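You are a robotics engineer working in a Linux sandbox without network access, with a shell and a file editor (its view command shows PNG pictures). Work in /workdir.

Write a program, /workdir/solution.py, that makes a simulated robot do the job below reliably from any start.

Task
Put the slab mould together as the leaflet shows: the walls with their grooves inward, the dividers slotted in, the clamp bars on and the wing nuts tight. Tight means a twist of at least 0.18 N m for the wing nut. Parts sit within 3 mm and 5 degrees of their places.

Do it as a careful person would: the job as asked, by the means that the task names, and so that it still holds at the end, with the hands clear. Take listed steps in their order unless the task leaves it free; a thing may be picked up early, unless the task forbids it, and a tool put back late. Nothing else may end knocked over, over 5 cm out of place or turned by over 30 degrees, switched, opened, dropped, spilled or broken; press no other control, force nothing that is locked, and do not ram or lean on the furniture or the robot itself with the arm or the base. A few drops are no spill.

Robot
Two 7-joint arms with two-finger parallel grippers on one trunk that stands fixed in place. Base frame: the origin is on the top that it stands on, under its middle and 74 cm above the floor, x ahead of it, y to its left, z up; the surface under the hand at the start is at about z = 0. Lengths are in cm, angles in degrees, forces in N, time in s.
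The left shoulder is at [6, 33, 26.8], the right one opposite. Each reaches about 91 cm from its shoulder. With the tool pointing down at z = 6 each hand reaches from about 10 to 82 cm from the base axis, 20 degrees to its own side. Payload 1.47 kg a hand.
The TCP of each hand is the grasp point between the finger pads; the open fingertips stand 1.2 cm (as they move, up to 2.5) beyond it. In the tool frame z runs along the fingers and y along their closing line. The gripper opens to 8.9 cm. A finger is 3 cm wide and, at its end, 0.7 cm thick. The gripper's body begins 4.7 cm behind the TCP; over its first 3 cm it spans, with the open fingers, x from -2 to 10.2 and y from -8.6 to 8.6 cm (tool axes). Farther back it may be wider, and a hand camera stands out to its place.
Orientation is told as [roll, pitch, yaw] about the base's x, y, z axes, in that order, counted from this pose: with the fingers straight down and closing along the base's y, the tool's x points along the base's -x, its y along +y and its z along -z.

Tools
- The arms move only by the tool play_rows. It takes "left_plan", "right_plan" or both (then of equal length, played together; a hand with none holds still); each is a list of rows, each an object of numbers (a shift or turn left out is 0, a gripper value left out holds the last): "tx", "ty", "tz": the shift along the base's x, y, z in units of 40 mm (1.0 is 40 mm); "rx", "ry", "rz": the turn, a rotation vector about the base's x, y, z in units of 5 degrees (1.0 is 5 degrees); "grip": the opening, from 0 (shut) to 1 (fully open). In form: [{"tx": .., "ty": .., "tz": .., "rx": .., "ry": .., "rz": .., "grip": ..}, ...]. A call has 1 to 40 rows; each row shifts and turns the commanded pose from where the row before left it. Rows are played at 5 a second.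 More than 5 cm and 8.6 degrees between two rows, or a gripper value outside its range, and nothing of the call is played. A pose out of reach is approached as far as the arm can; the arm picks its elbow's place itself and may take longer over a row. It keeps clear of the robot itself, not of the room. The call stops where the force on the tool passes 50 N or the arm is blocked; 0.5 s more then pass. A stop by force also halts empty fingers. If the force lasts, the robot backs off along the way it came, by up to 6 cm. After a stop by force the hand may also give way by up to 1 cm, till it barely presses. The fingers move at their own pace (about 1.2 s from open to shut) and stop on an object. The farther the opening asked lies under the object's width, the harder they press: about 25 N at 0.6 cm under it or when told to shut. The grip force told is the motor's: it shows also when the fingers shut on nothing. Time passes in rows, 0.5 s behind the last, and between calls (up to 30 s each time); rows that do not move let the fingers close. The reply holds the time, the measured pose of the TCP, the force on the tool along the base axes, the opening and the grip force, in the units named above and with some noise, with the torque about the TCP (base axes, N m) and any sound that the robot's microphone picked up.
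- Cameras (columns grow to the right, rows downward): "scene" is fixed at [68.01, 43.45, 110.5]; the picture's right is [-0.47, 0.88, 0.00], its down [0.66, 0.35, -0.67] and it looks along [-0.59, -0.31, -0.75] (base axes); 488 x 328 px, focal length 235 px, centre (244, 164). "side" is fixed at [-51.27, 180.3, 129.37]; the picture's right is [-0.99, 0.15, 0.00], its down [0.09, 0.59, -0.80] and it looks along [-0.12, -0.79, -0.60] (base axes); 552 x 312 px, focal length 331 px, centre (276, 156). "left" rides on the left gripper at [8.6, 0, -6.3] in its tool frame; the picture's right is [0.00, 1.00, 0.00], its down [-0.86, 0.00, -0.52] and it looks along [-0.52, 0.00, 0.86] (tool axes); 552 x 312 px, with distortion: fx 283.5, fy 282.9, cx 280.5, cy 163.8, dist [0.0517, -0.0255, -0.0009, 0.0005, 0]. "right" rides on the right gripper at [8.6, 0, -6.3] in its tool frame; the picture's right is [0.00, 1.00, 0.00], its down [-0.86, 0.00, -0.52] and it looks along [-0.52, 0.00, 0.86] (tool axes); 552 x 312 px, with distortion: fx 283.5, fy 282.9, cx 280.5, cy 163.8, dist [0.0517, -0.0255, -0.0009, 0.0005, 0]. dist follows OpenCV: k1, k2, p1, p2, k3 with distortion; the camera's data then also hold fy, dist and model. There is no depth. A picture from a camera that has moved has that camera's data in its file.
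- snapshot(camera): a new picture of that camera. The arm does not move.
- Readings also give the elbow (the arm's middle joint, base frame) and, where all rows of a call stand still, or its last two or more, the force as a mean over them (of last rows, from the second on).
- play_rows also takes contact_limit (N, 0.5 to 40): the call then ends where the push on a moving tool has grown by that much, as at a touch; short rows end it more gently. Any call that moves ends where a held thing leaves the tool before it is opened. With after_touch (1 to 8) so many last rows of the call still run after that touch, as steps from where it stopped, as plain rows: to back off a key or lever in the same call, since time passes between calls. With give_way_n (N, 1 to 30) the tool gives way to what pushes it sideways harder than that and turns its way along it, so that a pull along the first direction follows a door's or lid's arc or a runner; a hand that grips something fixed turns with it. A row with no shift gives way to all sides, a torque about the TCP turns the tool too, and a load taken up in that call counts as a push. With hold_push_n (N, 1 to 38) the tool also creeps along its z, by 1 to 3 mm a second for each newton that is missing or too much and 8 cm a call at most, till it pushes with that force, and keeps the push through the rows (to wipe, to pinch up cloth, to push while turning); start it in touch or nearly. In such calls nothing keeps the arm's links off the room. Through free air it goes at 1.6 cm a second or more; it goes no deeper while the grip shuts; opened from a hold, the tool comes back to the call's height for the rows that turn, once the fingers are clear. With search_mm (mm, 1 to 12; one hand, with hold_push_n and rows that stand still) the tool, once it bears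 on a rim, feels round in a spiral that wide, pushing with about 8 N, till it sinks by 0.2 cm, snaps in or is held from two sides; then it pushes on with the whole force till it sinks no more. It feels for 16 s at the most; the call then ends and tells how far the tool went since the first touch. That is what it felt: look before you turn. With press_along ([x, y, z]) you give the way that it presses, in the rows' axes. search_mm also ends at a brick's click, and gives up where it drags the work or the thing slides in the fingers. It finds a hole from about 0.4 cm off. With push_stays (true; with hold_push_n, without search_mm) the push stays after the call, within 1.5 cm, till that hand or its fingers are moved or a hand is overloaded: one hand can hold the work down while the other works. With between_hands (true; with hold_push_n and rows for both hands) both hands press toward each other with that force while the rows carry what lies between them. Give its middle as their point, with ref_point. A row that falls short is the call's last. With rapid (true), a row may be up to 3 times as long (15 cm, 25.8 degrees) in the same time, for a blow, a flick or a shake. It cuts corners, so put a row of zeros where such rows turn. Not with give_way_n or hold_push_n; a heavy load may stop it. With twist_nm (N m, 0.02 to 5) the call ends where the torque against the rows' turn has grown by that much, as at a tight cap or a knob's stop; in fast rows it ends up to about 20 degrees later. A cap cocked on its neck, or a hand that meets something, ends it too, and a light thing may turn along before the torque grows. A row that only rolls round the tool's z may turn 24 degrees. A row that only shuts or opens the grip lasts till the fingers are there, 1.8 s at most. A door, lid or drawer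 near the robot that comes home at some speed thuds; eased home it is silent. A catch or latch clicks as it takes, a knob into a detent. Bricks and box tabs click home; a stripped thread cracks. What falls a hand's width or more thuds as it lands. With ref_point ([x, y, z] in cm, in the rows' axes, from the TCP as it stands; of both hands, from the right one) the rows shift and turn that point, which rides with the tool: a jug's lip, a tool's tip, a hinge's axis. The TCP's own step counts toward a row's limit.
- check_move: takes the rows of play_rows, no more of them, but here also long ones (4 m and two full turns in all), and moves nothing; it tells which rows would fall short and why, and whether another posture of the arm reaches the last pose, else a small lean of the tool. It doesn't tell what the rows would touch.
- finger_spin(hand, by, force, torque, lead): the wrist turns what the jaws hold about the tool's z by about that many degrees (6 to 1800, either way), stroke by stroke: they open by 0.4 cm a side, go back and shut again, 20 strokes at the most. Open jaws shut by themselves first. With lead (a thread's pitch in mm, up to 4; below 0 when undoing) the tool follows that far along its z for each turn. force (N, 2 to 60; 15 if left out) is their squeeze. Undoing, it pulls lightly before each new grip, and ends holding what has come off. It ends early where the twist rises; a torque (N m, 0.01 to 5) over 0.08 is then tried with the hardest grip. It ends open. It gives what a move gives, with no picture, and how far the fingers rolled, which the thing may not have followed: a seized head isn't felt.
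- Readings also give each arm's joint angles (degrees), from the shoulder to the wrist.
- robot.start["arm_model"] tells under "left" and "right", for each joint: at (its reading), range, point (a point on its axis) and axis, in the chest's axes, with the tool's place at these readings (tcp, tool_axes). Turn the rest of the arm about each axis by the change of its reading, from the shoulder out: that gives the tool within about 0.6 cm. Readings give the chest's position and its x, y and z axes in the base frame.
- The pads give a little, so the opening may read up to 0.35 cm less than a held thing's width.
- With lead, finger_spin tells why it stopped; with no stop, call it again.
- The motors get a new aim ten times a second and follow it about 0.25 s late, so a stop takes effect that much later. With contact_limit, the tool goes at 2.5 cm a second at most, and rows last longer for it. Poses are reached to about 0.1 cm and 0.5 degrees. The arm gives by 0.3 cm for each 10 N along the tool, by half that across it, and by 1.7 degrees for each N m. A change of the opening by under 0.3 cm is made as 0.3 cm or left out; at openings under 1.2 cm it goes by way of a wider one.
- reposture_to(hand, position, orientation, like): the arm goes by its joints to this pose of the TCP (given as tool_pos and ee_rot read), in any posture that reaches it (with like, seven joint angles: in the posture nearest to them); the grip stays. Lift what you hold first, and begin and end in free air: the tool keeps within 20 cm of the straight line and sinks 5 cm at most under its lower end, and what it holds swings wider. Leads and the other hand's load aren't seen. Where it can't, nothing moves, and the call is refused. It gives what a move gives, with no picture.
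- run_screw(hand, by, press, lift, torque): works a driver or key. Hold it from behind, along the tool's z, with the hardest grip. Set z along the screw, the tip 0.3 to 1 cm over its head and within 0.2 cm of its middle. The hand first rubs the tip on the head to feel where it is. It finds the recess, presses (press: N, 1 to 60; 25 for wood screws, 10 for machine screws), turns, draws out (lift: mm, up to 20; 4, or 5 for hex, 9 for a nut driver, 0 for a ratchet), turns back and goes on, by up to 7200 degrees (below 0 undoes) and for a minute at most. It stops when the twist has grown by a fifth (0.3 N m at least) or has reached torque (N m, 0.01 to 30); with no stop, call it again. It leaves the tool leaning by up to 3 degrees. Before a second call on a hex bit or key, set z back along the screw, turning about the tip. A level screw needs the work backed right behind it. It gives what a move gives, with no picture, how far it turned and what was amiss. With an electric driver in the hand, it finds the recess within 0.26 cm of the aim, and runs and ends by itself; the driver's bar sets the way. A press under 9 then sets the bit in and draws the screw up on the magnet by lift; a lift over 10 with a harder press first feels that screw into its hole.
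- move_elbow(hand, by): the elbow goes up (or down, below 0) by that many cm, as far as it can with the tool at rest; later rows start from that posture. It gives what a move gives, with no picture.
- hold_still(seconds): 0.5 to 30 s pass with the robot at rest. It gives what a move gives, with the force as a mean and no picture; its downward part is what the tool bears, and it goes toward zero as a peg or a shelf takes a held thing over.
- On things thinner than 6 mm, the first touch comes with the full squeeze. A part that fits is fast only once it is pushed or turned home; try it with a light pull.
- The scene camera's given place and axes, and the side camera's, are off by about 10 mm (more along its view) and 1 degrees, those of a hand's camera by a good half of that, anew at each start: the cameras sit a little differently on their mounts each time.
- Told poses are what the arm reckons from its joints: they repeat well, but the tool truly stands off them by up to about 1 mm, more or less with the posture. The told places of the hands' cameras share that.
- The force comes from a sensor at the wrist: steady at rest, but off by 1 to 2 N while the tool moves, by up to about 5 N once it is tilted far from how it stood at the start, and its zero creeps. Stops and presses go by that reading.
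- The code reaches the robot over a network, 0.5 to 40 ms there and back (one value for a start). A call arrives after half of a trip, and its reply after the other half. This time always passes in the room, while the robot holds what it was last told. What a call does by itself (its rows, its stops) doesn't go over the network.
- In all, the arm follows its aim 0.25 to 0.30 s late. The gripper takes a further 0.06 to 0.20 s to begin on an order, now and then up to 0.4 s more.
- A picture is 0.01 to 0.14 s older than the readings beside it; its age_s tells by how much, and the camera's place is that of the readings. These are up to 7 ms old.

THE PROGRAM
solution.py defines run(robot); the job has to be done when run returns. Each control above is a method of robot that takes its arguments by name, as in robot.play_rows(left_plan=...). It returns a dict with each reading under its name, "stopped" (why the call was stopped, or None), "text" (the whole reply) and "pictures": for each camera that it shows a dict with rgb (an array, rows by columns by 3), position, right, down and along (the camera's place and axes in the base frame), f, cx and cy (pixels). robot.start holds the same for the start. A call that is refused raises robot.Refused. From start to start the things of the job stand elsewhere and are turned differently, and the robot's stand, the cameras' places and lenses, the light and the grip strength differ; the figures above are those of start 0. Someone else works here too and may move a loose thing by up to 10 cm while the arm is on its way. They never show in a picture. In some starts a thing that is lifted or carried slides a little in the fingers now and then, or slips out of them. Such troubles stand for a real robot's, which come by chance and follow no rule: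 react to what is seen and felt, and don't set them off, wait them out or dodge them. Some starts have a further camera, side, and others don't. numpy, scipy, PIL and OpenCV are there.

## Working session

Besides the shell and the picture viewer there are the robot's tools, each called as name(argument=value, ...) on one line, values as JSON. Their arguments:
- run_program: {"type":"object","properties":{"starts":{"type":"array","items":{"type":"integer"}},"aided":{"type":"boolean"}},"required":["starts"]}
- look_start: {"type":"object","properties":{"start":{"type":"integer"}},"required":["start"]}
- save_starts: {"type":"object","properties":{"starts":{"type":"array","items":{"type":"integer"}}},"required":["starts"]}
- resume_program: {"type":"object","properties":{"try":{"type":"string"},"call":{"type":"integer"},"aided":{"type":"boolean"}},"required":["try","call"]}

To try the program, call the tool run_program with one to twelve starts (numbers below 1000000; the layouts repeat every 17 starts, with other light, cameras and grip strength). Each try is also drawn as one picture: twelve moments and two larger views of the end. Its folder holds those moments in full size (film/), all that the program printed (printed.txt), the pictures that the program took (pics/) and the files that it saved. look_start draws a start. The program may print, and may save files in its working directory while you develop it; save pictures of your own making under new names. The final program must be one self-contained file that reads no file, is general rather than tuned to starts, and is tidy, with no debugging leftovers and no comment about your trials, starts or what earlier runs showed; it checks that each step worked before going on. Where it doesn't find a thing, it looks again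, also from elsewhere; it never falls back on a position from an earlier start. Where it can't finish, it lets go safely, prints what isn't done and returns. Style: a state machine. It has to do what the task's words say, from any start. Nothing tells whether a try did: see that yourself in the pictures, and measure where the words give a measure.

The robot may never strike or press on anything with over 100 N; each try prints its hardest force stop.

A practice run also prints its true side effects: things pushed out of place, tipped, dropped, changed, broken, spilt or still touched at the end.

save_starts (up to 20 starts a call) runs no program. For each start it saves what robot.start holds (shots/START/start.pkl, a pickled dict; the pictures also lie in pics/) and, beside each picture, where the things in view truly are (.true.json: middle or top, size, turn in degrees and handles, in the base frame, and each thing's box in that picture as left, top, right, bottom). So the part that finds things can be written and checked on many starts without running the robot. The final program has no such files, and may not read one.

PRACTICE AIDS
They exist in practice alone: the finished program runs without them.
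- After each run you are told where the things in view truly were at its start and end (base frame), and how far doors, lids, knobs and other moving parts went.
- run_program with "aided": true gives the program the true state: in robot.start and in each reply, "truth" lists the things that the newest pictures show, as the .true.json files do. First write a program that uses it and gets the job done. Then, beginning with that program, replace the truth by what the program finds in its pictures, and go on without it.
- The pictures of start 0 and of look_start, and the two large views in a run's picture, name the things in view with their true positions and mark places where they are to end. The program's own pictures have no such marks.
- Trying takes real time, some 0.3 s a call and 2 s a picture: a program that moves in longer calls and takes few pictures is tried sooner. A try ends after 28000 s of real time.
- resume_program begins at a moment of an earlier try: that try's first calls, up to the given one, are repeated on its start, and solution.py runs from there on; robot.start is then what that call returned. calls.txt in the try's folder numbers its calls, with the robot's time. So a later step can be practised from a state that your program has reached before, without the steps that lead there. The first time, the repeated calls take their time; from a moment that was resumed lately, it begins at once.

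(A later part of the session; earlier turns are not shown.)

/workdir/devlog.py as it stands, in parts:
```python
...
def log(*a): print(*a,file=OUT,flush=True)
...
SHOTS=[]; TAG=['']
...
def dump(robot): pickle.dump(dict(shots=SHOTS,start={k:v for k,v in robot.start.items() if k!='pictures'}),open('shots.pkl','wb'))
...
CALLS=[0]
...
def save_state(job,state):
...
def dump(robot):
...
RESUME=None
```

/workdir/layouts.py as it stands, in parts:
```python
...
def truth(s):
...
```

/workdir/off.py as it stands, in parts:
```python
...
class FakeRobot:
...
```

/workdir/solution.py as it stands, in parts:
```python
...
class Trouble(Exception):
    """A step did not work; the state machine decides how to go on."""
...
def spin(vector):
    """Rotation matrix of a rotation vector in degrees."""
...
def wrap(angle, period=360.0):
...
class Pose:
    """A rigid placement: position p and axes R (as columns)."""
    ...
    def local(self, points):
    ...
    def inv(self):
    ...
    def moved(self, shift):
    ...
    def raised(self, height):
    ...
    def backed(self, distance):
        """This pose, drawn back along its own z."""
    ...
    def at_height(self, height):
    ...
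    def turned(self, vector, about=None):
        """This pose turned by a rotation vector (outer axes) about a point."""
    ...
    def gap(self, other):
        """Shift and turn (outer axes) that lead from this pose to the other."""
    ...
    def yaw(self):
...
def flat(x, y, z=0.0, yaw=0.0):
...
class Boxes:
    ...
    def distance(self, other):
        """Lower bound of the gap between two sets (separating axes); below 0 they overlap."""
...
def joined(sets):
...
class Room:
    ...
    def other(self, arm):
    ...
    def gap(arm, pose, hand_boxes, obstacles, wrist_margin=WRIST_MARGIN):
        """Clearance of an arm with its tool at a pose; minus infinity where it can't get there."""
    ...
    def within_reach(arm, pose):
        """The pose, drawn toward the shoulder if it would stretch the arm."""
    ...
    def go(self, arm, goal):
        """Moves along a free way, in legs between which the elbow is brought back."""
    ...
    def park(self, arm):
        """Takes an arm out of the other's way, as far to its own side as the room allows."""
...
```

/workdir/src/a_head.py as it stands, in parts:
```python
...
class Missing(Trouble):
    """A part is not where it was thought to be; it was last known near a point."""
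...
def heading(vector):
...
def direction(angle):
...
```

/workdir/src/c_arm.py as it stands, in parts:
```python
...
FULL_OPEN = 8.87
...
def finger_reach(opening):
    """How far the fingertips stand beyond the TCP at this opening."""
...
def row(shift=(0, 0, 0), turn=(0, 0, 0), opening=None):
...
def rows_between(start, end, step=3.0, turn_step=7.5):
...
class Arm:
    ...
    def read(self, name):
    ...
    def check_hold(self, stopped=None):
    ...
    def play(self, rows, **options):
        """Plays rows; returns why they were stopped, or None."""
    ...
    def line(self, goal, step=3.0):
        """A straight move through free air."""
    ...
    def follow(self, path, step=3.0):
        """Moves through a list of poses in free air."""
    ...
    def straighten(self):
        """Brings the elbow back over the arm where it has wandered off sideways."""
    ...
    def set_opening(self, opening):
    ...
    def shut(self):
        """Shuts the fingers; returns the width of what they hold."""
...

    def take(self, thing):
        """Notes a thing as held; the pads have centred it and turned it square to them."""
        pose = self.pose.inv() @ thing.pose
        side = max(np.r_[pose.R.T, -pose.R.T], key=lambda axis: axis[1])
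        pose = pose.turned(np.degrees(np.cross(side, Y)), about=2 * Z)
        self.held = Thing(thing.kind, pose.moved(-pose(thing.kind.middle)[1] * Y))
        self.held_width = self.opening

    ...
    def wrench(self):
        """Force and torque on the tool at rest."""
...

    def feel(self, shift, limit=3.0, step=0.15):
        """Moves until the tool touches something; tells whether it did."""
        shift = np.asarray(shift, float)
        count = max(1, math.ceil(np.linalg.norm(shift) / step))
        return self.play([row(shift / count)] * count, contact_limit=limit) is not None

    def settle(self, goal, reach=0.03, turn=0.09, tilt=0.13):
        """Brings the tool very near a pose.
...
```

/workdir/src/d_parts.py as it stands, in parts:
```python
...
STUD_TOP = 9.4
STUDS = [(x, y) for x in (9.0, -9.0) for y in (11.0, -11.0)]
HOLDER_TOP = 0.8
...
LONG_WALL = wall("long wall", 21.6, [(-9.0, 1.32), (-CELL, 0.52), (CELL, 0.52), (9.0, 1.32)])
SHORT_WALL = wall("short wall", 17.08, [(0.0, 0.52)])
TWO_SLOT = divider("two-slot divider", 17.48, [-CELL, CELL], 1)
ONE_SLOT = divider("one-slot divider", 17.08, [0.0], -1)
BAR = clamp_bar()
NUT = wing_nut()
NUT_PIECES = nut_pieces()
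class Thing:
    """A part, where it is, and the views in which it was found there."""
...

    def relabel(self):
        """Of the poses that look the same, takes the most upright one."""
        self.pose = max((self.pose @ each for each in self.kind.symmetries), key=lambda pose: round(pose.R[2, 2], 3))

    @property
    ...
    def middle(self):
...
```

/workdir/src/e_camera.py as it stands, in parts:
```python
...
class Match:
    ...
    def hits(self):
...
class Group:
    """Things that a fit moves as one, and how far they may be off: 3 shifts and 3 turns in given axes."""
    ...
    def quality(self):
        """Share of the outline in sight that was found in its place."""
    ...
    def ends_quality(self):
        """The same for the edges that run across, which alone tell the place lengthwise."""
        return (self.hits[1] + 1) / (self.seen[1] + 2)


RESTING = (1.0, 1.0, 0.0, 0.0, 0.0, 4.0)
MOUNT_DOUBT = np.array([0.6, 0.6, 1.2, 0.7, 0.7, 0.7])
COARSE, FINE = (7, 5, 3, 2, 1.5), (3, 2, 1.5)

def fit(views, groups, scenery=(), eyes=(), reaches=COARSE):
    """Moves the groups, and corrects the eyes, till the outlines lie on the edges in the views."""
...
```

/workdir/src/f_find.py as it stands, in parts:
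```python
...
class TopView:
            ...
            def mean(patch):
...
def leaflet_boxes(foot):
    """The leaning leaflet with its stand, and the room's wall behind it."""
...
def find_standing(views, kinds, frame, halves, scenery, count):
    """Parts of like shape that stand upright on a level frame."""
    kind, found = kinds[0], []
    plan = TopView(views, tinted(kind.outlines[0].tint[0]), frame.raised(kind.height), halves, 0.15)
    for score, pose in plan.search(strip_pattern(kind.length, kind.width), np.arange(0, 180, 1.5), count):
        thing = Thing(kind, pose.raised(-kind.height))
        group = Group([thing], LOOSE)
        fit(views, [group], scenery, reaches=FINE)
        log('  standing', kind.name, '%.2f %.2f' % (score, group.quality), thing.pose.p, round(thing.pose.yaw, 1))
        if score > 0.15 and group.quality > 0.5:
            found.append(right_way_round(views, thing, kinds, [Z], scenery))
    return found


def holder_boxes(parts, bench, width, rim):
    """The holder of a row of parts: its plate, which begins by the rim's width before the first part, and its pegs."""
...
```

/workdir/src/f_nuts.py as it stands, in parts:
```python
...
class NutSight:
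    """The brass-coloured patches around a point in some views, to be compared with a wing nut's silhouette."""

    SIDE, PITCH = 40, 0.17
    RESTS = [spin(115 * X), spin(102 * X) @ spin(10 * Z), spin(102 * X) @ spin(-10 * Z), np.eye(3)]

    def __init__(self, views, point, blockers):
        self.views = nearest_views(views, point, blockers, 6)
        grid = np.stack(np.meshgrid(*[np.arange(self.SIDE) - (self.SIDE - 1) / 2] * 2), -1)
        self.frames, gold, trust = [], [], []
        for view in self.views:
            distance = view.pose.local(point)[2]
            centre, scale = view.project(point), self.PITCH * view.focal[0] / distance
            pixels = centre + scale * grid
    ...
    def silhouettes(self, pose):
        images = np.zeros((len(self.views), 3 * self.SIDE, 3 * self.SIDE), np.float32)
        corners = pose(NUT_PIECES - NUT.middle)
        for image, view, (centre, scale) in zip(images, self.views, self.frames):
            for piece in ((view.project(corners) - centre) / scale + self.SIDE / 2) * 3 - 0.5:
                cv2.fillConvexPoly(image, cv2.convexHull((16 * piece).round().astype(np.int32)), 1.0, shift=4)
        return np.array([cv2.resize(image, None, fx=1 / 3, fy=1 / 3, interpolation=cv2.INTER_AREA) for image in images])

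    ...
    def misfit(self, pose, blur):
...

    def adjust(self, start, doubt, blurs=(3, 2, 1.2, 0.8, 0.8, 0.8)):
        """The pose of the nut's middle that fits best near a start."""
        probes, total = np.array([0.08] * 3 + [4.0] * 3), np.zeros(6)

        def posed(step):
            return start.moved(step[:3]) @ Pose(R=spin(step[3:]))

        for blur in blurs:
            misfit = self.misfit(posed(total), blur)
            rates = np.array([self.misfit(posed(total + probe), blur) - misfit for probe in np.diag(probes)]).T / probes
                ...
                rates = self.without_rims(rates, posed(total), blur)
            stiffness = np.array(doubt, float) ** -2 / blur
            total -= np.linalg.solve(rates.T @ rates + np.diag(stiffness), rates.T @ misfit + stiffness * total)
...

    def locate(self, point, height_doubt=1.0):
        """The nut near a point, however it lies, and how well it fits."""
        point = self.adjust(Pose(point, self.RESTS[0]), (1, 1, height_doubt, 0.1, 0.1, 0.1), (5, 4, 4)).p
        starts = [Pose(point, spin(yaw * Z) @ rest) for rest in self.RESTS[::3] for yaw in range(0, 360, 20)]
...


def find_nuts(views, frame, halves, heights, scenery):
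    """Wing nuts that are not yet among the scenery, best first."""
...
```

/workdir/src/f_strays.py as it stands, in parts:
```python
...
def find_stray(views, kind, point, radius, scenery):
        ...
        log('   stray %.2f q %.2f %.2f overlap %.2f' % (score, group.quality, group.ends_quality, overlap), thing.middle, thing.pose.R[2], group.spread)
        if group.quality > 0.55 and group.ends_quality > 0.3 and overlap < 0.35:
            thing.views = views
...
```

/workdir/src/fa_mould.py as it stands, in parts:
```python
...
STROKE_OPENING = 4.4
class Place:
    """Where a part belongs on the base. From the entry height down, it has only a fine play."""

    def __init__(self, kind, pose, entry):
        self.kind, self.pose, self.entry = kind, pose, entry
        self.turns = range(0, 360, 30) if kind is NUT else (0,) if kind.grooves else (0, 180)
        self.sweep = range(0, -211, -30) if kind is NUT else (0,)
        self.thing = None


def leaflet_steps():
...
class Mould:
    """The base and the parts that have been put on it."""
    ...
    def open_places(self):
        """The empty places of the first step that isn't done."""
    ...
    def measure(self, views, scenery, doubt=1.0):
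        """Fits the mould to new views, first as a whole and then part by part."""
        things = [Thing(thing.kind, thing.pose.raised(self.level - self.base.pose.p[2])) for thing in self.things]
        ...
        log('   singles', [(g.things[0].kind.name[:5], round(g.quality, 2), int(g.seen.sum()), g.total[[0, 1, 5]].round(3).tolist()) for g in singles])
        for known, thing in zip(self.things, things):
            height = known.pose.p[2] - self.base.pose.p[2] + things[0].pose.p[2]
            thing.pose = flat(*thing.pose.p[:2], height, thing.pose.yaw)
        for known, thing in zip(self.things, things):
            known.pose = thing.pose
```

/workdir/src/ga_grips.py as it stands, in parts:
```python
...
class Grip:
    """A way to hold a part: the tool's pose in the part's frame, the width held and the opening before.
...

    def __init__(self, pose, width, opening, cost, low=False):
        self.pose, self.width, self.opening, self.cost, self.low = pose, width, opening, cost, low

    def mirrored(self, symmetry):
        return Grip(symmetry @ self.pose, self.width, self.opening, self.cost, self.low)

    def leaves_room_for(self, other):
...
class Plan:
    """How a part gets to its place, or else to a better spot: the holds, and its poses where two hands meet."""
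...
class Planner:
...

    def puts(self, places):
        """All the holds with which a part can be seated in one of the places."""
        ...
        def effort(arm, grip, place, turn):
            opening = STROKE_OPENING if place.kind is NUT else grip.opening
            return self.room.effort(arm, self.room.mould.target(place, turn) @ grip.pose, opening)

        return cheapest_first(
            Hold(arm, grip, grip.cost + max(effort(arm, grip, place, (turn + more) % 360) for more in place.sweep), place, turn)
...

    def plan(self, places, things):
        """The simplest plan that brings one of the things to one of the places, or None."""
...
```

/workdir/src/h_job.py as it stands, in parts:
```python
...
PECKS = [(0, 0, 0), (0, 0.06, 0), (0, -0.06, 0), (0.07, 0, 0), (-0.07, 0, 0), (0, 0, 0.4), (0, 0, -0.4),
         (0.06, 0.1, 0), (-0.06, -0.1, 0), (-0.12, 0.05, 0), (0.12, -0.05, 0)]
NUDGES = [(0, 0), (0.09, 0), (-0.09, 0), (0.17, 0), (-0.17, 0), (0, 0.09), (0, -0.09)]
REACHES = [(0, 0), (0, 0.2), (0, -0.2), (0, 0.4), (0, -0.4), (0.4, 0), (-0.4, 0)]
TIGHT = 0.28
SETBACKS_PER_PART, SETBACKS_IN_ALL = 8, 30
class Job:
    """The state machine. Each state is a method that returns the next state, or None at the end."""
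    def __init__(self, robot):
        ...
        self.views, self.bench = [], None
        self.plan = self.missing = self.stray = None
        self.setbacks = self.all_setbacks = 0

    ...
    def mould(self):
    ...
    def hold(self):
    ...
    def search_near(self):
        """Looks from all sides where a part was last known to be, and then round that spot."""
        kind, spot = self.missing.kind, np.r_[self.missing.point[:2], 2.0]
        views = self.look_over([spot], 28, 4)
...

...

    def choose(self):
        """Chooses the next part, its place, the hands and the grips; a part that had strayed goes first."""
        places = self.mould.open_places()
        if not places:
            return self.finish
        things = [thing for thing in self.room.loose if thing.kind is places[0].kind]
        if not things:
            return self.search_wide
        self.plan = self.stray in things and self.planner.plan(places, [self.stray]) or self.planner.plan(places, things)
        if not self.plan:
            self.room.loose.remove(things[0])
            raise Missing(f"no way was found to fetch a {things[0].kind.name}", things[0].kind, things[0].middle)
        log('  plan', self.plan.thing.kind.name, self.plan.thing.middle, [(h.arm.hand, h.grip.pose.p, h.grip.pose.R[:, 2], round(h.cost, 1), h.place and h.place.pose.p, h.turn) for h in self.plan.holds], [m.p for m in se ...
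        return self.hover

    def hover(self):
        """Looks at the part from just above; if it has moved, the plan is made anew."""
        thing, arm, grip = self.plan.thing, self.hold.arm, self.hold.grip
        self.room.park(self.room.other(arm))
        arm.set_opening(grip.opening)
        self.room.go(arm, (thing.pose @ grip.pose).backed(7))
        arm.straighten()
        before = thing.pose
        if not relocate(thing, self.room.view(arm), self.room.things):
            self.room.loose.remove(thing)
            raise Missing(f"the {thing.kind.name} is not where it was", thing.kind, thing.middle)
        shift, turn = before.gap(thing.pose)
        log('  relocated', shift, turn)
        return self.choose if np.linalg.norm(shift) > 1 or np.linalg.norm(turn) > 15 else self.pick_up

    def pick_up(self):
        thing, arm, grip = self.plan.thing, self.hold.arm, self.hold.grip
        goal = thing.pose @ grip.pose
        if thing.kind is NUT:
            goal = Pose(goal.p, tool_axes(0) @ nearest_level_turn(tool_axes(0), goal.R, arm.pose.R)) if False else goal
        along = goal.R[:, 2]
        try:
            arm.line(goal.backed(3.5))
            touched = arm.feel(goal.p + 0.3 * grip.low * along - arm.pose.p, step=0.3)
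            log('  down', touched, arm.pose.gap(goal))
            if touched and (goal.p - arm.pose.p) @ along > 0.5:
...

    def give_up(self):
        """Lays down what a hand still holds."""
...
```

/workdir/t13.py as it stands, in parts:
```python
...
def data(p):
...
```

```bash
cd /workdir && python - <<'E'
import re
def sub(f,a,b,n=1):
    s=open(f).read(); assert s.count(a)>=1,(f,a); open(f,'w').write(s.replace(a,b) if n==0 else s.replace(a,b,n))

# --- arm
sub('src/c_arm.py','''    def take(self, thing):''','''    def release(self, opening):
        """Opens the fingers and draws them back."""
        self.set_opening(opening)
        self.line(self.pose.backed(7))

    def take(self, thing):''')
sub('src/c_arm.py','''    def feel(self, shift''','''    def twist(self):
        """The torque about the vertical on the tool at rest, as a mean."""
        return np.mean([self.play([row()]) or self.read("wrist_torque")[2] for _ in range(4)])

    def roll(self, angle, step, **options):
        """Turns the tool about the vertical; tells whether it was stopped."""
        count = max(1, math.ceil(abs(angle) / step))
        return self.play([row(turn=angle / count * Z)] * count + [row()], **options) is not None

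    def feel(self, shift''')

# --- nuts: poses by the foot, doubt in a frame
sub('src/f_nuts.py','corners = pose(NUT_PIECES - NUT.middle)','corners = pose(NUT_PIECES)')
sub('src/f_nuts.py','    RESTS = [spin(115 * X), spin(102 * X) @ spin(10 * Z), spin(102 * X) @ spin(-10 * Z), np.eye(3)]\n','')
sub('src/f_nuts.py','''    def adjust(self, start, doubt, blurs=(3, 2, 1.2, 0.8, 0.8, 0.8)):
        """The pose of the nut's middle that fits best near a start."""
        probes, total = np.array([0.08] * 3 + [4.0] * 3), np.zeros(6)

        def posed(step):
            return start.moved(step[:3]) @ Pose(R=spin(step[3:]))
''','''    def adjust(self, start, doubt, frame=None, blurs=(3, 2, 1.2, 0.8, 0.8, 0.8)):
        """The nut's pose that fits best near a start; the doubt holds 3 shifts and 3 turns in a frame."""
        probes, total = np.array([0.08] * 3 + [4.0] * 3), np.zeros(6)
        frame = frame or flat(*start(NUT.middle), start.yaw)

        def posed(step):
            return frame @ Pose(step[:3], spin(step[3:])) @ frame.inv() @ start
''')
sub('src/f_nuts.py','stiffness = np.array(doubt, float) ** -2 / blur','stiffness = np.maximum(doubt, 1e-3) ** -2 / blur')
s=open('src/f_nuts.py').read()
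a=s.index('        point = self.adjust(Pose(point, self.RESTS[0])'); b=s.index('def find_nuts')
s=s[:a]+'''        def resting(middle, yaw, tilt):
            return Pose(middle, spin(yaw * Z) @ spin(tilt * X)).backed(NUT.height / 2)

        point = self.adjust(resting(point, 0, 115), (1, 1, height_doubt, 0, 0, 0), blurs=(5, 4, 4))(NUT.middle)
        starts = [resting(point, yaw, tilt) for tilt in (115, 0) for yaw in range(0, 360, 20)]
        starts = sorted(starts, key=lambda pose: np.linalg.norm(self.misfit(pose, 1.5)))[:5]
        pose = max((self.adjust(start, (1, 1, height_doubt, 12, 12, 30)) for start in starts), key=self.quality)
        return self.quality(pose), Thing(NUT, pose)


'''+s[b:]
open('src/f_nuts.py','w').write(s)

sub('src/f_find.py','''        if score > 0.15 and group.quality > 0.5:''','''        apart = joined(other.boxes for other in scenery).distance(thing.boxes) > -0.1
        if score > 0.15 and group.found and apart:''')
sub('src/e_camera.py','''        return (self.hits[1] + 1) / (self.seen[1] + 2)
''','''        return (self.hits[1] + 1) / (self.seen[1] + 2)

    @property
    def found(self):
        return self.quality > 0.5 and self.ends_quality > 0.3
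''')
sub('src/f_strays.py','if group.quality > 0.55 and group.ends_quality > 0.3 and overlap < 0.35:','if group.found and overlap < 0.35:')
open('src/f_strays.py','a').write('''

# ---------------------------------------------------------------- following a part whose pose is nearly known

def refit(thing, views, doubt, frame, scenery=()):
    """Moves a part to where the views show it, by the doubt in a frame; tells whether they do."""
    others = [other for other in scenery if other is not thing]
    if thing.kind is NUT:
        sight = NutSight(views, thing.middle, joined(other.boxes for other in others))
        if not sight.views:
            return False
        pose = sight.adjust(thing.pose, doubt, frame)
        found = sight.quality(pose) > 0.5
        log('   refit nut q %.2f' % sight.quality(pose), len(sight.views), thing.pose.gap(pose))
    else:
        group = Group([Thing(thing.kind, thing.pose)], doubt, frame)
        fit(views, [group], others)
        pose, found = group.things[0].pose, group.found
        log('   refit q %.2f %.2f' % (group.quality, group.ends_quality), group.seen, group.total, group.spread)
    if found:
        thing.pose = pose
    return found


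def relocate(thing, view, scenery):
    """Takes a close view of a resting part into account; tells whether the part is still there."""
    if thing.kind is NUT:
        sight = NutSight([view] + thing.views, thing.middle, joined(t.boxes for t in scenery if t is not thing))
        if len(sight.views) > 1:
            before, thing.pose = thing.pose, sight.locate(thing.middle, 0.3)[1].pose
            thing.relabel(before.R)
    return refit(thing, [view], (1, 1, 0.03, 0, 0, 3), thing.stance, scenery)
''')
sub('src/d_parts.py','''    def relabel(self):
        """Of the poses that look the same, takes the most upright one."""
        self.pose = max((self.pose @ each for each in self.kind.symmetries), key=lambda pose: round(pose.R[2, 2], 3))
''','''    def relabel(self, axes=np.diag(Z)):
        """Of the poses that look the same, takes the one nearest to given axes, or else the most upright one."""
        poses = [self.pose @ symmetry for symmetry in self.kind.symmetries]
        self.pose = max(poses, key=lambda pose: round((pose.R * axes).sum(), 3))

    @property
    def stance(self):
        """The level frame in the part's middle."""
        return flat(*self.middle, self.pose.yaw)
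''')

# --- mould
s=open('src/fa_mould.py').read()
s=s.replace('''    """Where a part belongs on the base. From the entry height down, it has only a fine play."""

    def __init__(self, kind, pose, entry):
        self.kind, self.pose, self.entry = kind, pose, entry
''','''    """Where a part belongs on the base.

    From the entry height down, it has only a fine play. Just beside the entry it finds a level rest.
    """

    def __init__(self, kind, pose, entry):
        self.kind, self.pose, self.entry = kind, pose, entry
        self.rest = pose(-3 * np.sign(pose.p[1]) * Y) if kind is NUT else pose.at_height(entry)(-0.7 * Y)
''')
s=s.replace('''        """Fits the mould to new views, first as a whole and then part by part."""''','''        """Fits the mould to new views, as a whole and then part by part; returns the parts that don't show."""''')
s=s.replace('''        for known, thing in zip(self.things, things):
            known.pose = thing.pose
''','''        for known, thing in zip(self.things, things):
            known.pose = thing.pose
        return [self.things[things.index(group.things[0])] for group in singles
                if group.seen.sum() > 40 and group.quality < 0.4]

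    def contains(self, place, thing):
        """Whether a part sits in a place; a wing nut need only be on its stud."""
        target = self.target(place)
        if thing.kind is NUT:
            return thing.pose.R[2, 2] > 0.9 and np.all(np.abs(thing.pose.p - target.p) < (0.35, 0.35, 1.0))
        gaps = [(thing.pose @ symmetry).gap(target) for symmetry in thing.kind.symmetries]
        return any(np.linalg.norm(shift) < 0.25 and np.linalg.norm(turn) < 3 for shift, turn in gaps)
''')
open('src/fa_mould.py','w').write(s)

sub('src/ga_grips.py','''    def __init__(self, pose, width, opening, cost, low=False):
        self.pose, self.width, self.opening, self.cost, self.low = pose, width, opening, cost, low

    def mirrored(self, symmetry):
        return Grip(symmetry @ self.pose, self.width, self.opening, self.cost, self.low)
''','''    def __init__(self, pose, width, opening, cost, low=False, symmetry=Pose()):
        self.pose, self.width, self.opening, self.cost, self.low = pose, width, opening, cost, low
        self.symmetry = symmetry

    def mirrored(self, symmetry):
        return Grip(symmetry @ self.pose, self.width, self.opening, self.cost, self.low, symmetry)

    def fits(self, width):
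        return max(self.width - 0.4, 0.15) < width < self.width + 0.35
''')

s=open('src/h_job.py').read()
a=s.index('    def choose(self):'); b=s.index('    def give_up(self):')
s=s[:a]+'''    def choose(self):
        """Chooses the next part, its place, the hands and the grips; a part that had strayed goes first."""
        places = self.mould.open_places()
        if not places:
            return self.finish
        things = [thing for thing in self.room.loose if thing.kind is places[0].kind]
        if not things:
            return self.search_wide
        for place, thing in itertools.product(places, things):
            if self.mould.contains(place, thing):
                return self.adopt(place, thing)
        self.plan = self.planner.plan(places, [self.stray]) if self.stray in things else None
        self.plan = self.plan or self.planner.plan(places, things)
        if not self.plan:
            self.room.loose.remove(things[0])
            raise Missing(f"no way was found to fetch a {things[0].kind.name}", things[0].kind, things[0].middle)
        log('  plan', self.plan.thing.kind.name, self.plan.thing.middle, [(h.arm.hand, h.grip.pose.p, h.grip.pose.R[:, 2], round(h.cost, 1), h.place and h.place.pose.p, h.turn) for h in self.plan.holds], [m.p for m in self.plan.meetings], self.plan.spot and self.plan.spot.p)
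        return self.hover

    def adopt(self, place, thing):
        """Goes on with a part that has slipped into its place."""
        if thing.kind is not NUT:
            self.room.loose.remove(thing)
            place.thing = Thing(place.kind, self.mould.target(place))
            return self.choose
        puts = self.planner.puts([place], thing)
        if not puts:
            raise Trouble("no hand can turn the wing nut")
        self.plan = Plan(thing, puts[:1])
        arm = self.hold.arm
        self.room.park(self.room.other(arm))
        arm.set_opening(STROKE_OPENING)
        self.room.go(arm, self.stroke_pose(0).raised(5))
        arm.straighten()
        self.mould.measure([self.room.view(arm)], self.room.things)
        arm.line(self.stroke_pose(0))
        self.room.loose.remove(thing)
        return self.screw

    def hover(self):
        """Looks at the part from just above; if it has moved, the plan is made anew."""
        thing, arm, grip = self.plan.thing, self.hold.arm, self.hold.grip
        pose, stance = thing.pose, thing.stance
        self.room.park(self.room.other(arm))
        arm.set_opening(grip.opening)
        self.room.go(arm, (pose @ grip.pose).backed(7))
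        arm.straighten()
        if not relocate(thing, self.room.view(arm), self.room.things):
            self.room.loose.remove(thing)
            raise Missing(f"the {thing.kind.name} is not where it was", thing.kind, thing.middle)
        self.goal = thing.stance @ stance.inv() @ pose @ grip.pose
        shift, turn = pose.gap(thing.pose)
        log('  relocated', thing.middle, shift, turn)
        return self.choose if np.linalg.norm(shift) > 1 or np.linalg.norm(turn) > 15 else self.pick_up

    def pick_up(self):
        """Feels down to the part, shuts the fingers on it and lifts it."""
        thing, arm, grip = self.plan.thing, self.hold.arm, self.hold.grip
        along = self.goal.R[:, 2]
        arm.line(self.goal.backed(3.5))
        touched = arm.feel(self.goal.p + 0.3 * grip.low * along - arm.pose.p, step=0.3)
        log('  down', touched, arm.pose.gap(self.goal))
        if touched and (self.goal.p - arm.pose.p) @ along > 0.5:
            arm.release(grip.opening)
            raise Trouble(f"the fingers met something at the {thing.kind.name}")
        if touched:
            arm.play([row(-(0.12 + finger_reach(grip.width) - finger_reach(grip.opening)) * along), row()])
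        width = arm.shut()
        log('  gripped', width, grip.width, arm.pose.gap(self.goal))
        if not (grip.fits(width) or self.plan.spot and width > 0.2):
            arm.release(grip.opening)
            raise Trouble(f"the fingers missed the {thing.kind.name}")
        self.room.loose.remove(thing)
        arm.take(thing)
        if arm.feel(2 * Z, limit=10, step=0.4):
            arm.release(grip.opening)
            raise Missing(f"the {thing.kind.name} did not come free", thing.kind, thing.middle)
        arm.line(self.room.within_reach(arm, arm.pose.raised(5)))
        return self.carry

    def carry(self):
        if len(self.plan.holds) > 1:
            return self.hand_over
        return self.lay_down if self.plan.spot else self.line_up

    def hand_over(self):
        """The other hand takes the part in free air."""
        giving, taking = self.plan.holds[:2]
        giver, taker = giving.arm, taking.arm
        self.room.park(taker)
        self.room.go(giver, self.plan.meetings[0] @ giver.held.pose.inv())
        giver.straighten()
        taker.set_opening(taking.grip.opening)
        self.room.go(taker, (giver.load.pose @ taking.grip.pose).backed(7))
        load = giver.load
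        refit(load, [self.room.view(giver), self.room.view(taker)], (0.3, 0.15, 0.3, 2, 5, 2), giver.pose.backed(-2))
        giver.held.pose = giver.pose.inv() @ load.pose
        if not self.reach_for(giver, taker, taking.grip):
            raise Trouble(f"the {taker.hand} hand could not take the {load.kind.name}")
        taker.take(Thing(load.kind, giver.load.pose @ taking.grip.symmetry))
        del self.plan.holds[0], self.plan.meetings[0]
        giver.release(giving.grip.opening)
        self.room.park(giver)
        return self.carry

    @staticmethod
    def reach_for(giver, taker, grip):
        """Feels in with open fingers, a little to one side after each bump; tells whether they got the part."""
        for aside in REACHES:
            giver.check_hold()
            goal = giver.load.pose @ grip.pose @ Pose(np.r_[aside, 0])
            taker.line(goal.backed(3.5))
            taker.feel(goal.p - taker.pose.p, limit=2.5, step=0.25)
            log('  reach', aside, taker.pose.gap(goal))
            if np.linalg.norm(goal.p - taker.pose.p) < 0.3 and grip.fits(taker.shut()):
                log('  taken', taker.opening, taker.wrench())
                return True
            taker.release(grip.opening)
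        return False

    def lay_down(self):
        """Lays the part on a free spot, to be fetched from there."""
        arm, kind = self.hold.arm, self.plan.thing.kind
        self.room.go(arm, (self.plan.spot @ arm.held.pose.inv()).raised(2.5))
        if not arm.feel(-4 * Z, limit=2.0):
            raise Trouble(f"the {kind.name} found nothing to lie on")
        self.sought = kind, arm.load.middle
        arm.release(arm.opening + 2)
        return self.search_near

    # ------------------------------------------------------------ putting it in its place

    @property
    def target(self):
        return self.mould.target(self.hold.place, self.hold.turn)

    @property
    def foot(self):
        """Height of the held part's foot over the base's."""
        return self.hold.arm.load.pose.p[2] - self.mould.base.pose.p[2]

    def aim(self, height, aside=(0, 0, 0)):
        """The tool's pose that holds the part over its place, with its foot at a height; aside is x, y and yaw."""
        part = self.target.at_height(self.mould.base.pose.p[2] + height) @ flat(aside[0], aside[1], 0, aside[2])
        return part @ self.hold.arm.held.pose.inv()

    def measure(self, doubt):
        """One view shows both the held part and the mould."""
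        arm = self.hold.arm
        view, load = self.room.view(arm), arm.load
        if load.kind is not NUT:
            refit(load, [view], (doubt, 0.1, 0, 0, 0, 0.3), Pose(arm.pose.p, load.pose.R))
            arm.held.pose = arm.pose.inv() @ load.pose
        self.mould.measure([view], self.room.things + [load], doubt)

    def line_up(self):
        """Brings the part over its place; a touch on the rest beside it levels the part and tells its height."""
        arm, place = self.hold.arm, self.hold.place
        self.room.park(self.room.other(arm))
        self.room.go(arm, self.aim(STUD_TOP + 2.5))
        arm.straighten()
        self.measure(1.0)
        aside = self.mould.base.pose.R @ (place.rest - place.pose.p) * [1, 1, 0]
        arm.follow([self.aim(height).moved(aside) for height in (STUD_TOP + 2.5, place.rest[2] + 1.5)])
        touched = arm.feel(-2.5 * Z, limit=3 if place.kind is NUT else 7, step=0.12)
        log('  rest', touched, round(self.foot - place.rest[2], 3), arm.wrench())
        if touched:
            load = arm.load.pose
            level = load.turned(math.degrees(load.R[2, 0]) * load.R[:, 1], arm.pose(1.5 * Z))
            arm.held.pose = arm.pose.inv() @ level.at_height(self.mould.base.pose.p[2] + place.rest[2])
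        arm.line(arm.pose.raised(place.entry + 0.6 - self.foot))
        if not touched:
            raise Trouble(f"the {place.kind.name} did not meet the mould")
        for _ in range(2):
            arm.settle(self.aim(place.entry + 0.5))
            self.measure(0.15)
            log('  line up', arm.pose.gap(self.aim(place.entry + 0.5)))
        return self.seat

    def seat(self):
        """Lowers the part very gently, a little to one side each time that it stands on a rim."""
        arm, place = self.hold.arm, self.hold.place
        for aside in np.multiply(PECKS, (2.5, 2.5, 0) if place.kind is NUT else 1):
            arm.settle(self.aim(place.entry + 0.3, aside))
            log('   peck', aside, self.target.local(arm.load.pose.p), round(wrap(arm.load.pose.yaw - self.target.yaw), 2))
            arm.feel((place.entry - 0.45 - self.foot) * Z, limit=1.0, step=0.06)
            log('     at', round(self.foot - place.entry, 2), self.target.local(arm.load.pose.p))
            if self.foot < place.entry - 0.3 and self.press_home():
                return self.let_go
            arm.play(rows_between(arm.pose, arm.pose.raised(place.entry + 0.3 - self.foot), 0.5))
        raise Trouble(f"the {place.kind.name} did not go in")

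    def press_home(self):
        """Slides the part down in its guides, with a nudge where it catches; tells whether it is seated."""
        arm, place = self.hold.arm, self.hold.place
        seat = THREAD_TOP if place.kind is NUT else place.pose.p[2]
        axes, last = self.target.R[:, :2], np.zeros(2)
        for nudge in np.array(NUDGES):
            if nudge.any():
                arm.play([row(0.25 * Z), row(axes @ (nudge - last))])
                last = nudge
            arm.feel((seat - 0.3 - self.foot) * Z, limit=4.5)
            log('   pressed', nudge, round(self.foot - seat, 2), [w @ self.target.R for w in arm.wrench()])
            if self.foot < seat + 0.15:
                return True
        return False

    def let_go(self):
        """Lets go, and checks from above that the part is in its place."""
        arm, place = self.hold.arm, self.hold.place
        if place.kind is NUT:
            self.plan.thing.pose = arm.load.pose
            return self.screw
        arm.release(self.hold.grip.opening)
        thing = place.thing = Thing(place.kind, self.target)
        arm.set_opening(FULL_OPEN)
        astray = self.mould.measure([self.room.view(arm)], self.room.things)
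        log(*['     %s %s %.2f\\n' % (p.kind.name, (self.mould.base.pose.inv() @ p.thing.pose).p - p.pose.p, wrap((self.mould.base.pose.inv() @ p.thing.pose).yaw - p.pose.yaw, 180)) for p in self.mould.places if p.thing])
        if thing in astray:
            place.thing = None
            raise Missing(f"the {place.kind.name} does not sit in its place", place.kind, thing.middle)
        self.setbacks = 0
        return self.choose

    def stroke_pose(self, angle):
        """The tool's pose on the wing nut's stud, so many degrees into a stroke."""
        nut = self.target.at_height(self.plan.thing.pose.p[2] + 0.1).turned(-angle * Z)
        return nut @ self.hold.grip.pose

    def screw(self):
        """Turns the wing nut down in half turns, until it is tight."""
        arm, nut = self.hold.arm, self.plan.thing
        off_centre = np.zeros(3)
        for stroke in range(22):
            arm.set_opening(STROKE_OPENING)
            angle = wrap(self.target.yaw - nut.pose.yaw - 80, 180) + 80
            start = self.stroke_pose(angle).moved(off_centre)
            arm.roll(wrap(self.stroke_pose(90).yaw - arm.pose.yaw) + 90 - angle, 22.5)
            arm.line(start)
            force, idle = arm.read("contact_force"), arm.read("wrist_torque")[2]
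            if not self.hold.grip.fits(arm.shut()):
                arm.release(STROKE_OPENING)
                raise Missing("the fingers missed the wing nut on its stud", NUT, nut.middle)
            log('  stroke', stroke, round(angle), arm.opening, arm.pose.p - start.p, 'F', arm.read('contact_force') - force)
            stopped = arm.roll(angle - 180, 12, twist_nm=0.1)
            log('      ', stopped, arm.pose.p - start.p, round(wrap(self.stroke_pose(90).yaw - arm.pose.yaw) + 90), 'F', arm.read('contact_force') - force, 'T', arm.read('wrist_torque')[2] - idle, arm.read('joint angles'))
            off_centre += 0.005 * (arm.read("contact_force") - force) * [1, 1, 0]
            tight = stopped and self.tighten()
            lower = max(nut.pose.p[2] - THREAD_PITCH * (180 - angle) / 360, self.target.p[2])
            nut.pose = flat(*self.target.p[:2], lower, arm.pose.yaw)
            if tight:
                arm.release(STROKE_OPENING)
                self.hold.place.thing, self.setbacks = nut, 0
                return self.choose
        arm.release(STROKE_OPENING)
        raise Missing("the wing nut does not get tight", NUT, nut.middle)

    def tighten(self):
        """Turns on slowly; tells whether the wing nut bore the twist that counts as tight."""
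        arm = self.hold.arm
        for _ in range(3):
            missing = TIGHT - arm.twist()
            log('    twist', round(TIGHT - missing, 3), round(wrap(self.stroke_pose(90).yaw - arm.pose.yaw) + 90, 1), arm.opening)
            if missing < 0:
                return True
            arm.roll(-10, 1.0, twist_nm=missing + 0.04)
        return False

    # ------------------------------------------------------------ setbacks and the end

    def setback(self, state, trouble):
        """The state to go on with after a trouble."""
        print(f"Setback: {trouble}.")
        self.setbacks += 1
        self.all_setbacks += 1
        if state in (self.give_up, self.finish):
            return None
        if self.setbacks > SETBACKS_PER_PART or self.all_setbacks > SETBACKS_IN_ALL:
            return self.give_up
        if state in (self.look_around, self.calibrate):
            return self.look_around
        if isinstance(trouble, Missing):
            self.sought = trouble.kind, trouble.point
            return self.search_near
        if state in (self.hover, self.pick_up):
            self.planner.failed_picks.append(self.plan.thing.pose @ self.hold.grip.pose)
        return self.regroup

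    def regroup(self):
        """Lifts the hands clear, and takes the job up again."""
        for arm in self.arms:
            if arm.pose.p[2] < 18:
                arm.feel((18 - arm.pose.p[2]) * Z, limit=10, step=0.5)
            arm.straighten()
        return self.carry if any(arm.held for arm in self.arms) else self.choose

'''+s[b:]
s=s.replace('self.plan = self.missing = self.stray = None','self.plan = self.goal = self.sought = self.stray = None')
s=s.replace('kind, spot = self.missing.kind, np.r_[self.missing.point[:2], 2.0]','kind, spot = self.sought[0], np.r_[self.sought[1][:2], 2.0]')
s=s.replace('TIGHT = 0.28','TIGHT = 0.26')
open('src/h_job.py','w').write(s)
sub('src/d_parts.py','STUDS = [','THREAD_TOP = 8.8\nTHREAD_PITCH = 0.1\nSTUDS = [')
sub('src/ga_grips.py','def puts(self, places):','def puts(self, places, thing=None):')
sub('src/ga_grips.py','@ grip.pose, opening)\n\n        return cheapest','@ grip.pose, opening, thing)\n\n        return cheapest')
E
cat > exp5.py <<'E'

def run(robot):
    if RESUME: CALLS[0]=RESUME[0]; job,state=load_state(robot,RESUME[1])
    else: job=Job(robot); state=job.look_around
    t0=time.time(); JOB[0]=job
    try:
        while state:
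            save_state(job,state)
            TAG[0]=state.__name__; log('==',state.__name__,'call',CALLS[0],'real',round(time.time()-t0),'clock',job.arms[0].link.reading['clock'],'shot',len(SHOTS))
            if STOP(job,state): break
            try: state=state()
            except Trouble as trouble: state=job.setback(state,trouble)
        log('end',round(time.time()-t0),len(SHOTS),'setbacks',job.all_setbacks)
    except Exception:
        import traceback; log(traceback.format_exc()); print(traceback.format_exc())
    finally: dump(robot)
E
cat >> devlog.py <<'E'
JOB=[None]
def STOP(job,state): return False
_ls=load_state
def load_state(robot,text):
    job,state=_ls(robot,text)
    for t in job.room.things+([job.plan.thing] if job.plan else []): t.views=[v for v in t.views if v]
    return job,state
E
./build.sh devlog.py exp5.py && python -c "
import ast;ast.parse(open('solution.py').read())"; python -m pyflakes solution.py 2>/dev/null | head; cat t14.py
```

```text
exec(open('t13.py').read().split("if __name__")[0])
ims=[]
for p in C:
    V,base,leaf,P,N=data(p); V=[v for v in V if v.tag!='nuts']
    t=time.time(); F=find_nuts(V,Pose(base.pose.p,leaf.R),(65,50),(0.9,),[base]+P); print(p,time.time()-t)
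    for q,n in F:
        u=min(N,key=lambda u:np.linalg.norm(n.middle-u['centre']))
        print('  ',round(q,2),n.middle-u['centre'],'yaw',round(wrap(heading(n.pose.R[:,2])+90-u['yaw'])),'tilt',round(math.degrees(math.acos(n.pose.R[2,2]))),u['tilt'],'roll',round(math.degrees(n.pose.R[2,0])))
        S=NutSight(V,n.middle,joined(x.boxes for x in [base]+P)); sh=S.silhouettes(n.pose.moved(n.middle-n.pose.p))
        for k in range(min(4,len(sh))): ims.append(cv2.resize((np.stack([sh[k],S.gold[k],1-S.trust[k]],-1)*[255,255,90]).astype(np.uint8),(160,160),interpolation=cv2.INTER_CUBIC))
montage(ims,'tmp/m1.png',8)
```

```bash
cd /workdir && cat > t14.py <<'E'
exec(open('t13.py').read().split("if __name__")[0])
log=lambda *a:0
for p in C:
    V,base,leaf,P,N=data(p); V=[v for v in V if v.tag!='nuts']
    t=time.time(); F=find_nuts(V,Pose(base.pose.p,leaf.R),(65,50),(0.9,),[base]+P); print(p,time.time()-t)
    for n in F:
        u=min(N,key=lambda u:np.linalg.norm(n.middle-u['centre']))
        print('  ',n.middle-u['centre'],'yaw',round(wrap(heading(n.pose.R[:,2])+90-u['yaw'])),'tilt',round(math.degrees(math.acos(n.pose.R[2,2]))),u['tilt'],'roll',round(math.degrees(n.pose.R[2,0])))
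E
python t14.py
cat > t15.py <<'E'
# planner on all layouts from the truth
exec(open('off.py').read())
from layouts import truth
log=lambda *a:0
K={k.name:k for k in (LONG_WALL,SHORT_WALL,TWO_SLOT,ONE_SLOT,BAR,NUT)}
def make(s):
    T=truth(s); st=pickle.load(open(f'shots/{s}/start.pkl','rb')); job=Job(FakeRobot(st)); room=job.room
    b=[t for t in T if 'base' in t['name']][0]; l=[t for t in T if t['name']=='leaflet'][0]
    base=flat(*b['centre'][:2],0,b['yaw']); room.mould=Mould(base)
    to=np.r_[np.array(l['centre'][:2])-b['centre'][:2],0]; yaw=l['yaw']+(0 if direction(l['yaw']+90)@to>0 else 180)
    leaf=flat(*l['centre'][:2],0,yaw)@Pose((0,-9.5,0)); room.fixtures=leaflet_boxes(leaf); job.bench=Pose(base.p,leaf.R)
    for t in T:
        k=K.get(t['name'])
        if k is NUT: room.loose.append(Thing(k,Pose(t['centre'],spin(t['yaw']*Z)@spin(t['tilt']*X)).backed(1.05)))
        elif k: room.loose.append(Thing(k,flat(*t['centre'],t['yaw']).raised(-k.height/2)))
    for kinds,w,r in(((LONG_WALL,SHORT_WALL),20,2.5),((ONE_SLOT,TWO_SLOT),21.5,1.75)):
        p=[t for t in room.loose if t.kind in kinds]
        if p: bx,fs=holder_boxes(p,job.bench,w,r); room.fixtures+=bx; room.free_spots+=fs
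    return job
if __name__=='__main__':
  for s in map(int,sys.argv[1:]):
    job=make(s); room=job.room; print('layout',s)
    while True:
        pl=job.mould.open_places()
        if not pl: break
        th=[t for t in room.loose if t.kind is pl[0].kind]
        if not th: print('   none',pl[0].kind.name); pl[0].thing=Thing(pl[0].kind,job.mould.target(pl[0])); continue
        t0=time.time(); p=job.planner.plan(pl,th)
        if not p: print('   NO PLAN',pl[0].kind.name,[t.middle for t in th],round(time.time()-t0,1)); room.loose.remove(th[0]); pl[0].thing=Thing(pl[0].kind,job.mould.target(pl[0])); continue
        print('  ',p.thing.kind.name,p.thing.middle.round(0),[(h.arm.hand[0],round(h.cost,1),round(h.grip.cost,1)) for h in p.holds],[m.p.round(0) for m in p.meetings],p.spot and p.spot.p.round(0),'%.1fs'%(time.time()-t0))
        if p.spot: p.thing.pose=p.spot; continue
        h=p.holds[-1]; room.loose.remove(p.thing); h.place.thing=Thing(h.place.kind,job.mould.target(h.place,h.turn))
E
timeout 500 python t15.py 0 1 13
```

```text
runs/012_start1 1.799330472946167
   [-0.093  0.031  0.047] yaw 2 tilt 106 102 roll 10
   [-0.046  0.007  0.013] yaw 0 tilt 117 115 roll 2
   [-0.156  0.108  0.007] yaw -2 tilt 117 115 roll -1
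   [-0.083  0.001  0.074] yaw -2 tilt 121 115 roll -3
runs/012_start13 1.5256779193878174
   [ 0.05   0.046 -0.037] yaw 0 tilt 103 103 roll 1
   [0.171 0.185 0.059] yaw 2 tilt 107 102 roll 9
   [ 0.108 -0.007  0.011] yaw 1 tilt 110 103 roll 2
   [ 0.121  0.014 -0.228] yaw 1 tilt 129 115 roll -6
runs/013_start0 1.5234839916229248
   [ 0.038 -0.048 -0.003] yaw 1 tilt 115 115 roll 1
   [ 0.083  0.055 -0.04 ] yaw -5 tilt 119 115 roll -4
   [-0.019 -0.036 -0.045] yaw 1 tilt 103 102 roll 11
   [ 0.008 -0.025 -0.089] yaw 1 tilt 119 115 roll 0
layout 0
   long wall [36. 15.  3.] [('r', np.float64(0.3), 0.0)] [] None 0.8s
   long wall [36. 20.  3.] [('l', np.float64(0.0), 0.0)] [] None 0.4s
   short wall [36. 25.  3.] [('r', np.float64(0.2), 0.0)] [] None 0.8s
   short wall [36. 30.  3.] [('r', np.float64(2.4), 0.0)] [] None 0.4s
   two-slot divider [ 36. -20.   3.] [('l', np.float64(0.2), 0.0)] [] None 0.6s
   one-slot divider [ 36. -24.   3.] [('l', np.float64(0.1), 0.0)] [] None 1.2s
   one-slot divider [ 36. -28.   3.] [('l', np.float64(0.2), 0.0)] [] None 0.6s
   clamp bar [ 33. -32.   1.] [('l', np.float64(0.1), 0.0)] [] None 1.2s
   clamp bar [ 33. -38.   1.] [('r', np.float64(1.2), 0.8)] [] None 0.6s
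   wing nut [37. 37.  1.] [('l', np.float64(2.8), np.float64(0.3)), ('r', np.float64(0.1), 0.0)] [array([40., 29.,  9.])] None 1.4s
   wing nut [45. 35.  1.] [('l', np.float64(1.5), np.float64(1.1))] [] [37. 17.  2.] 5.2s
   wing nut [36. 18.  1.] [('r', np.float64(0.5), np.float64(0.2)), ('l', np.float64(0.0), 0.0)] [array([32., 27.,  9.])] None 0.8s
   NO PLAN wing nut [array([44.7,  7.8,  0.6])] 1.3
   none wing nut
layout 1
   long wall [ 50. -21.   3.] [('r', np.float64(0.5), 0.0)] [] None 0.9s
   long wall [ 47. -17.   3.] [('r', np.float64(0.5), 0.0)] [] None 0.5s
   short wall [ 43. -14.   3.] [('r', np.float64(0.1), 0.0)] [] None 0.8s
   short wall [ 40. -10.   3.] [('r', np.float64(0.5), 0.0)] [] None 0.4s
   two-slot divider [ 70. -52.   3.] [('r', np.float64(0.1), 0.0)] [] None 0.7s
   one-slot divider [ 73. -54.   3.] [('r', np.float64(0.0), 0.0)] [] None 1.3s
   one-slot divider [ 75. -57.   3.] [('r', np.float64(3.2), 3.2)] [] None 0.6s
   clamp bar [ 77. -63.   1.] [('r', np.float64(5.7), 4.0), ('l', 0.0, 0.0), ('r', np.float64(0.0), 0.0)] [array([ 40., -27.,   9.]), array([ 40., -27.,   9.])] None 4.6s
   clamp bar [ 80. -66.   1.] [('r', np.float64(10.7), 8.2), ('l', 0.0, 0.0), ('r', np.float64(0.4), 0.0)] [array([ 42., -26.,   9.]), array([ 40., -19.,   9.])] None 5.6s
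   wing nut [ 27. -38.   1.] [('l', np.float64(3.9), np.float64(2.7)), ('r', np.float64(0.3), 0.0)] [array([ 32., -27.,   9.])] None 1.4s
   wing nut [42.  2.  1.] [('l', np.float64(0.3), np.float64(0.2)), ('r', np.float64(0.3), 0.0)] [array([40., -3.,  9.])] None 1.4s
   wing nut [ 43. -50.   1.] [('r', np.float64(0.6), np.float64(0.2))] [] [ 41. -11.   2.] 5.6s
   wing nut [ 41. -12.   1.] [('l', np.float64(0.4), np.float64(0.2)), ('r', np.float64(0.3), 0.0)] [array([ 40., -11.,   9.])] None 0.8s
   none wing nutTraceback (most recent call last):
  File "/workdir/t15.py", line 22, in <module>
    job=make(s); room=job.room; print('layout',s)
  File "/workdir/t15.py", line 8, in make
    b=[t for t in T if 'base' in t['name']][0]; l=[t for t in T if t['name']=='leaflet'][0]
                                                  ~~~~~~~~~~~~~~~~~~~~~~~~~~~~~~~~~~~~~~^^^
IndexError: list index out of range
```

run_program(starts=[0,2])

```text
start 0: the program ran to its end; ended at 983 s after 542 calls; force stops 0; side effects: none; picture: runs/015_start0/film.png
truly, at the start (base frame, cm): slab mould base middle [28.8, -4.2, 4.7], turned 179.0 degrees; long wall middle [35.9, 20.0, 3.3], turned -180.0 degrees; short wall middle [35.9, 30.0, 3.3], turned -180.0 degrees; one-slot divider middle [35.9, -23.9, 3.0], turned -180.0 degrees; clamp bar middle [32.9, -32.4, 1.4], turned -180.0 degrees; long wall middle [35.9, 15.0, 3.3], turned -180.0 degrees; short wall middle [35.9, 25.0, 3.3], turned -180.0 degrees; one-slot divider middle [35.9, -27.6, 3.0], turned -180.0 degrees; clamp bar middle [32.9, -37.6, 1.4], turned -180.0 degrees; two-slot divider middle [35.9, -20.2, 3.0], turned -180.0 degrees; wing nut middle [45.4, 34.6, 0.6], turned 52.0 degrees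; wing nut middle [44.7, 7.8, 0.6], turned -144.0 degrees; wing nut middle [36.7, 36.7, 0.6], turned 69.0 degrees; parts holder middle [32.9, -29.2, 1.0], turned -90.0 degrees; leaflet middle [58.6, -2.1, 13.3], turned -90.0 degrees; parts holder middle [32.9, 22.5, 1.0], turned -90.0 degrees
truly, at the end (base frame, cm): slab mould base middle [28.8, -4.2, 4.7], turned 179.0 degrees; long wall middle [28.7, -13.0, 4.5], turned -1.0 degrees; short wall middle [19.7, -4.0, 4.5], turned -91.0 degrees; one-slot divider middle [31.7, -4.2, 4.8], turned -91.0 degrees; clamp bar middle [32.9, -32.5, 1.4], turned -180.0 degrees; long wall middle [28.8, 4.7, 4.5], turned 179.0 degrees; short wall middle [37.8, -4.2, 4.5], turned 89.0 degrees; one-slot divider middle [25.9, -4.1, 4.8], turned -90.0 degrees; clamp bar middle [32.9, -37.6, 1.4], turned -180.0 degrees; two-slot divider middle [28.8, -4.2, 4.8], turned -1.0 degrees; wing nut middle [45.4, 34.6, 0.6], turned 52.0 degrees; wing nut middle [36.7, 36.7, 0.6], turned 69.0 degrees; parts holder middle [32.9, -29.2, 1.0], turned -90.0 degrees; green cake slice middle [33.1, -48.6, 3.1], turned 90.0 degrees; pink cake slice middle [23.4, -48.6, 3.1], turned 90.0 degrees; soap blackberry middle [42.4, -46.0, 1.4], turned -90.0 degrees
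Setback: the short wall slipped out of the right hand.
Setback: the one-slot divider did not meet the mould.
Setback: the one-slot divider did not meet the mould.
Setback: the left hand did not arrive: it fell short.
Setback: the left hand did not arrive: it fell short.
Setback: the left hand did not arrive: it fell short.
Setback: the left hand did not arrive: it fell short.
Setback: the left hand did not arrive: it fell short.
Setback: the left hand did not arrive: it fell short.
Setback: the left hand did not arrive: it fell short.
Setback: the left hand did not arrive: it fell short.
Setback: the left hand did not arrive: it fell short.
Not done: clamp bar, clamp bar, wing nut, wing nut, wing nut, wing nut.

start 2: the program ran to its end; ended at 974 s after 511 calls; force stops 0; side effects: none; picture: runs/015_start2/film.png
truly, at the start (base frame, cm): slab mould base middle [29.5, -2.3, 4.7], turned -85.0 degrees; long wall middle [35.9, 20.0, 3.3], turned -180.0 degrees; short wall middle [35.9, 30.0, 3.3], turned -180.0 degrees; one-slot divider middle [34.3, -24.2, 3.0], turned -177.0 degrees; clamp bar middle [31.7, -32.9, 1.4], turned -177.0 degrees; long wall middle [35.9, 15.0, 3.3], turned -180.0 degrees; short wall middle [35.9, 25.0, 3.3], turned -180.0 degrees; one-slot divider middle [34.5, -27.9, 3.0], turned -177.0 degrees; clamp bar middle [31.9, -38.1, 1.4], turned -177.0 degrees; two-slot divider middle [34.2, -20.5, 3.0], turned -177.0 degrees; wing nut middle [43.5, 36.3, 0.6], turned 83.0 degrees; leaflet middle [58.8, -5.3, 13.3], turned -89.0 degrees; parts holder middle [32.9, 22.5, 1.0], turned -90.0 degrees; parts holder middle [31.6, -29.6, 1.0], turned -87.0 degrees; soap blackberry middle [42.4, -46.0, 1.4], turned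 -90.0 degrees; green cake slice middle [33.1, -48.6, 3.1], turned 90.0 degrees
truly, at the end (base frame, cm): slab mould base middle [29.5, -2.3, 4.7], turned -85.0 degrees; long wall middle [20.7, -3.2, 4.5], turned -85.0 degrees; short wall middle [30.4, -11.3, 4.5], turned 5.0 degrees; clamp bar middle [30.3, -11.2, 7.6], turned -175.0 degrees; long wall middle [38.3, -1.5, 4.5], turned 95.0 degrees; short wall middle [28.7, 6.6, 4.5], turned -175.0 degrees; clamp bar middle [28.7, 6.7, 7.6], turned -174.0 degrees; two-slot divider middle [29.5, -2.3, 4.8], turned -85.0 degrees; wing nut middle [43.3, 36.6, 0.6], turned 84.0 degrees; green cake slice middle [23.4, -58.4, 3.1], turned -90.0 degrees; pink cake slice middle [23.4, -48.6, 3.1], turned 90.0 degrees; cake stand middle [29.4, -77.0, 2.6], turned -90.0 degrees; pink cake slice middle [33.1, -58.4, 3.1], turned -90.0 degrees; green cake slice middle [33.1, -48.6, 3.1], turned 90.0 degrees; cake parts tray middle [32.9, -53.5, 0.6], turned -90.0 degrees
Setback: no free way was found for the right hand.
Setback: no free way was found for the right hand.
Setback: no free way was found for the right hand.
Setback: no free way was found for the right hand.
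Setback: no free way was found for the right hand.
Setback: no free way was found for the right hand.
Setback: no free way was found for the right hand.
Setback: no free way was found for the right hand.
Setback: no free way was found for the right hand.
Not done: wing nut, wing nut, wing nut, wing nut.
```

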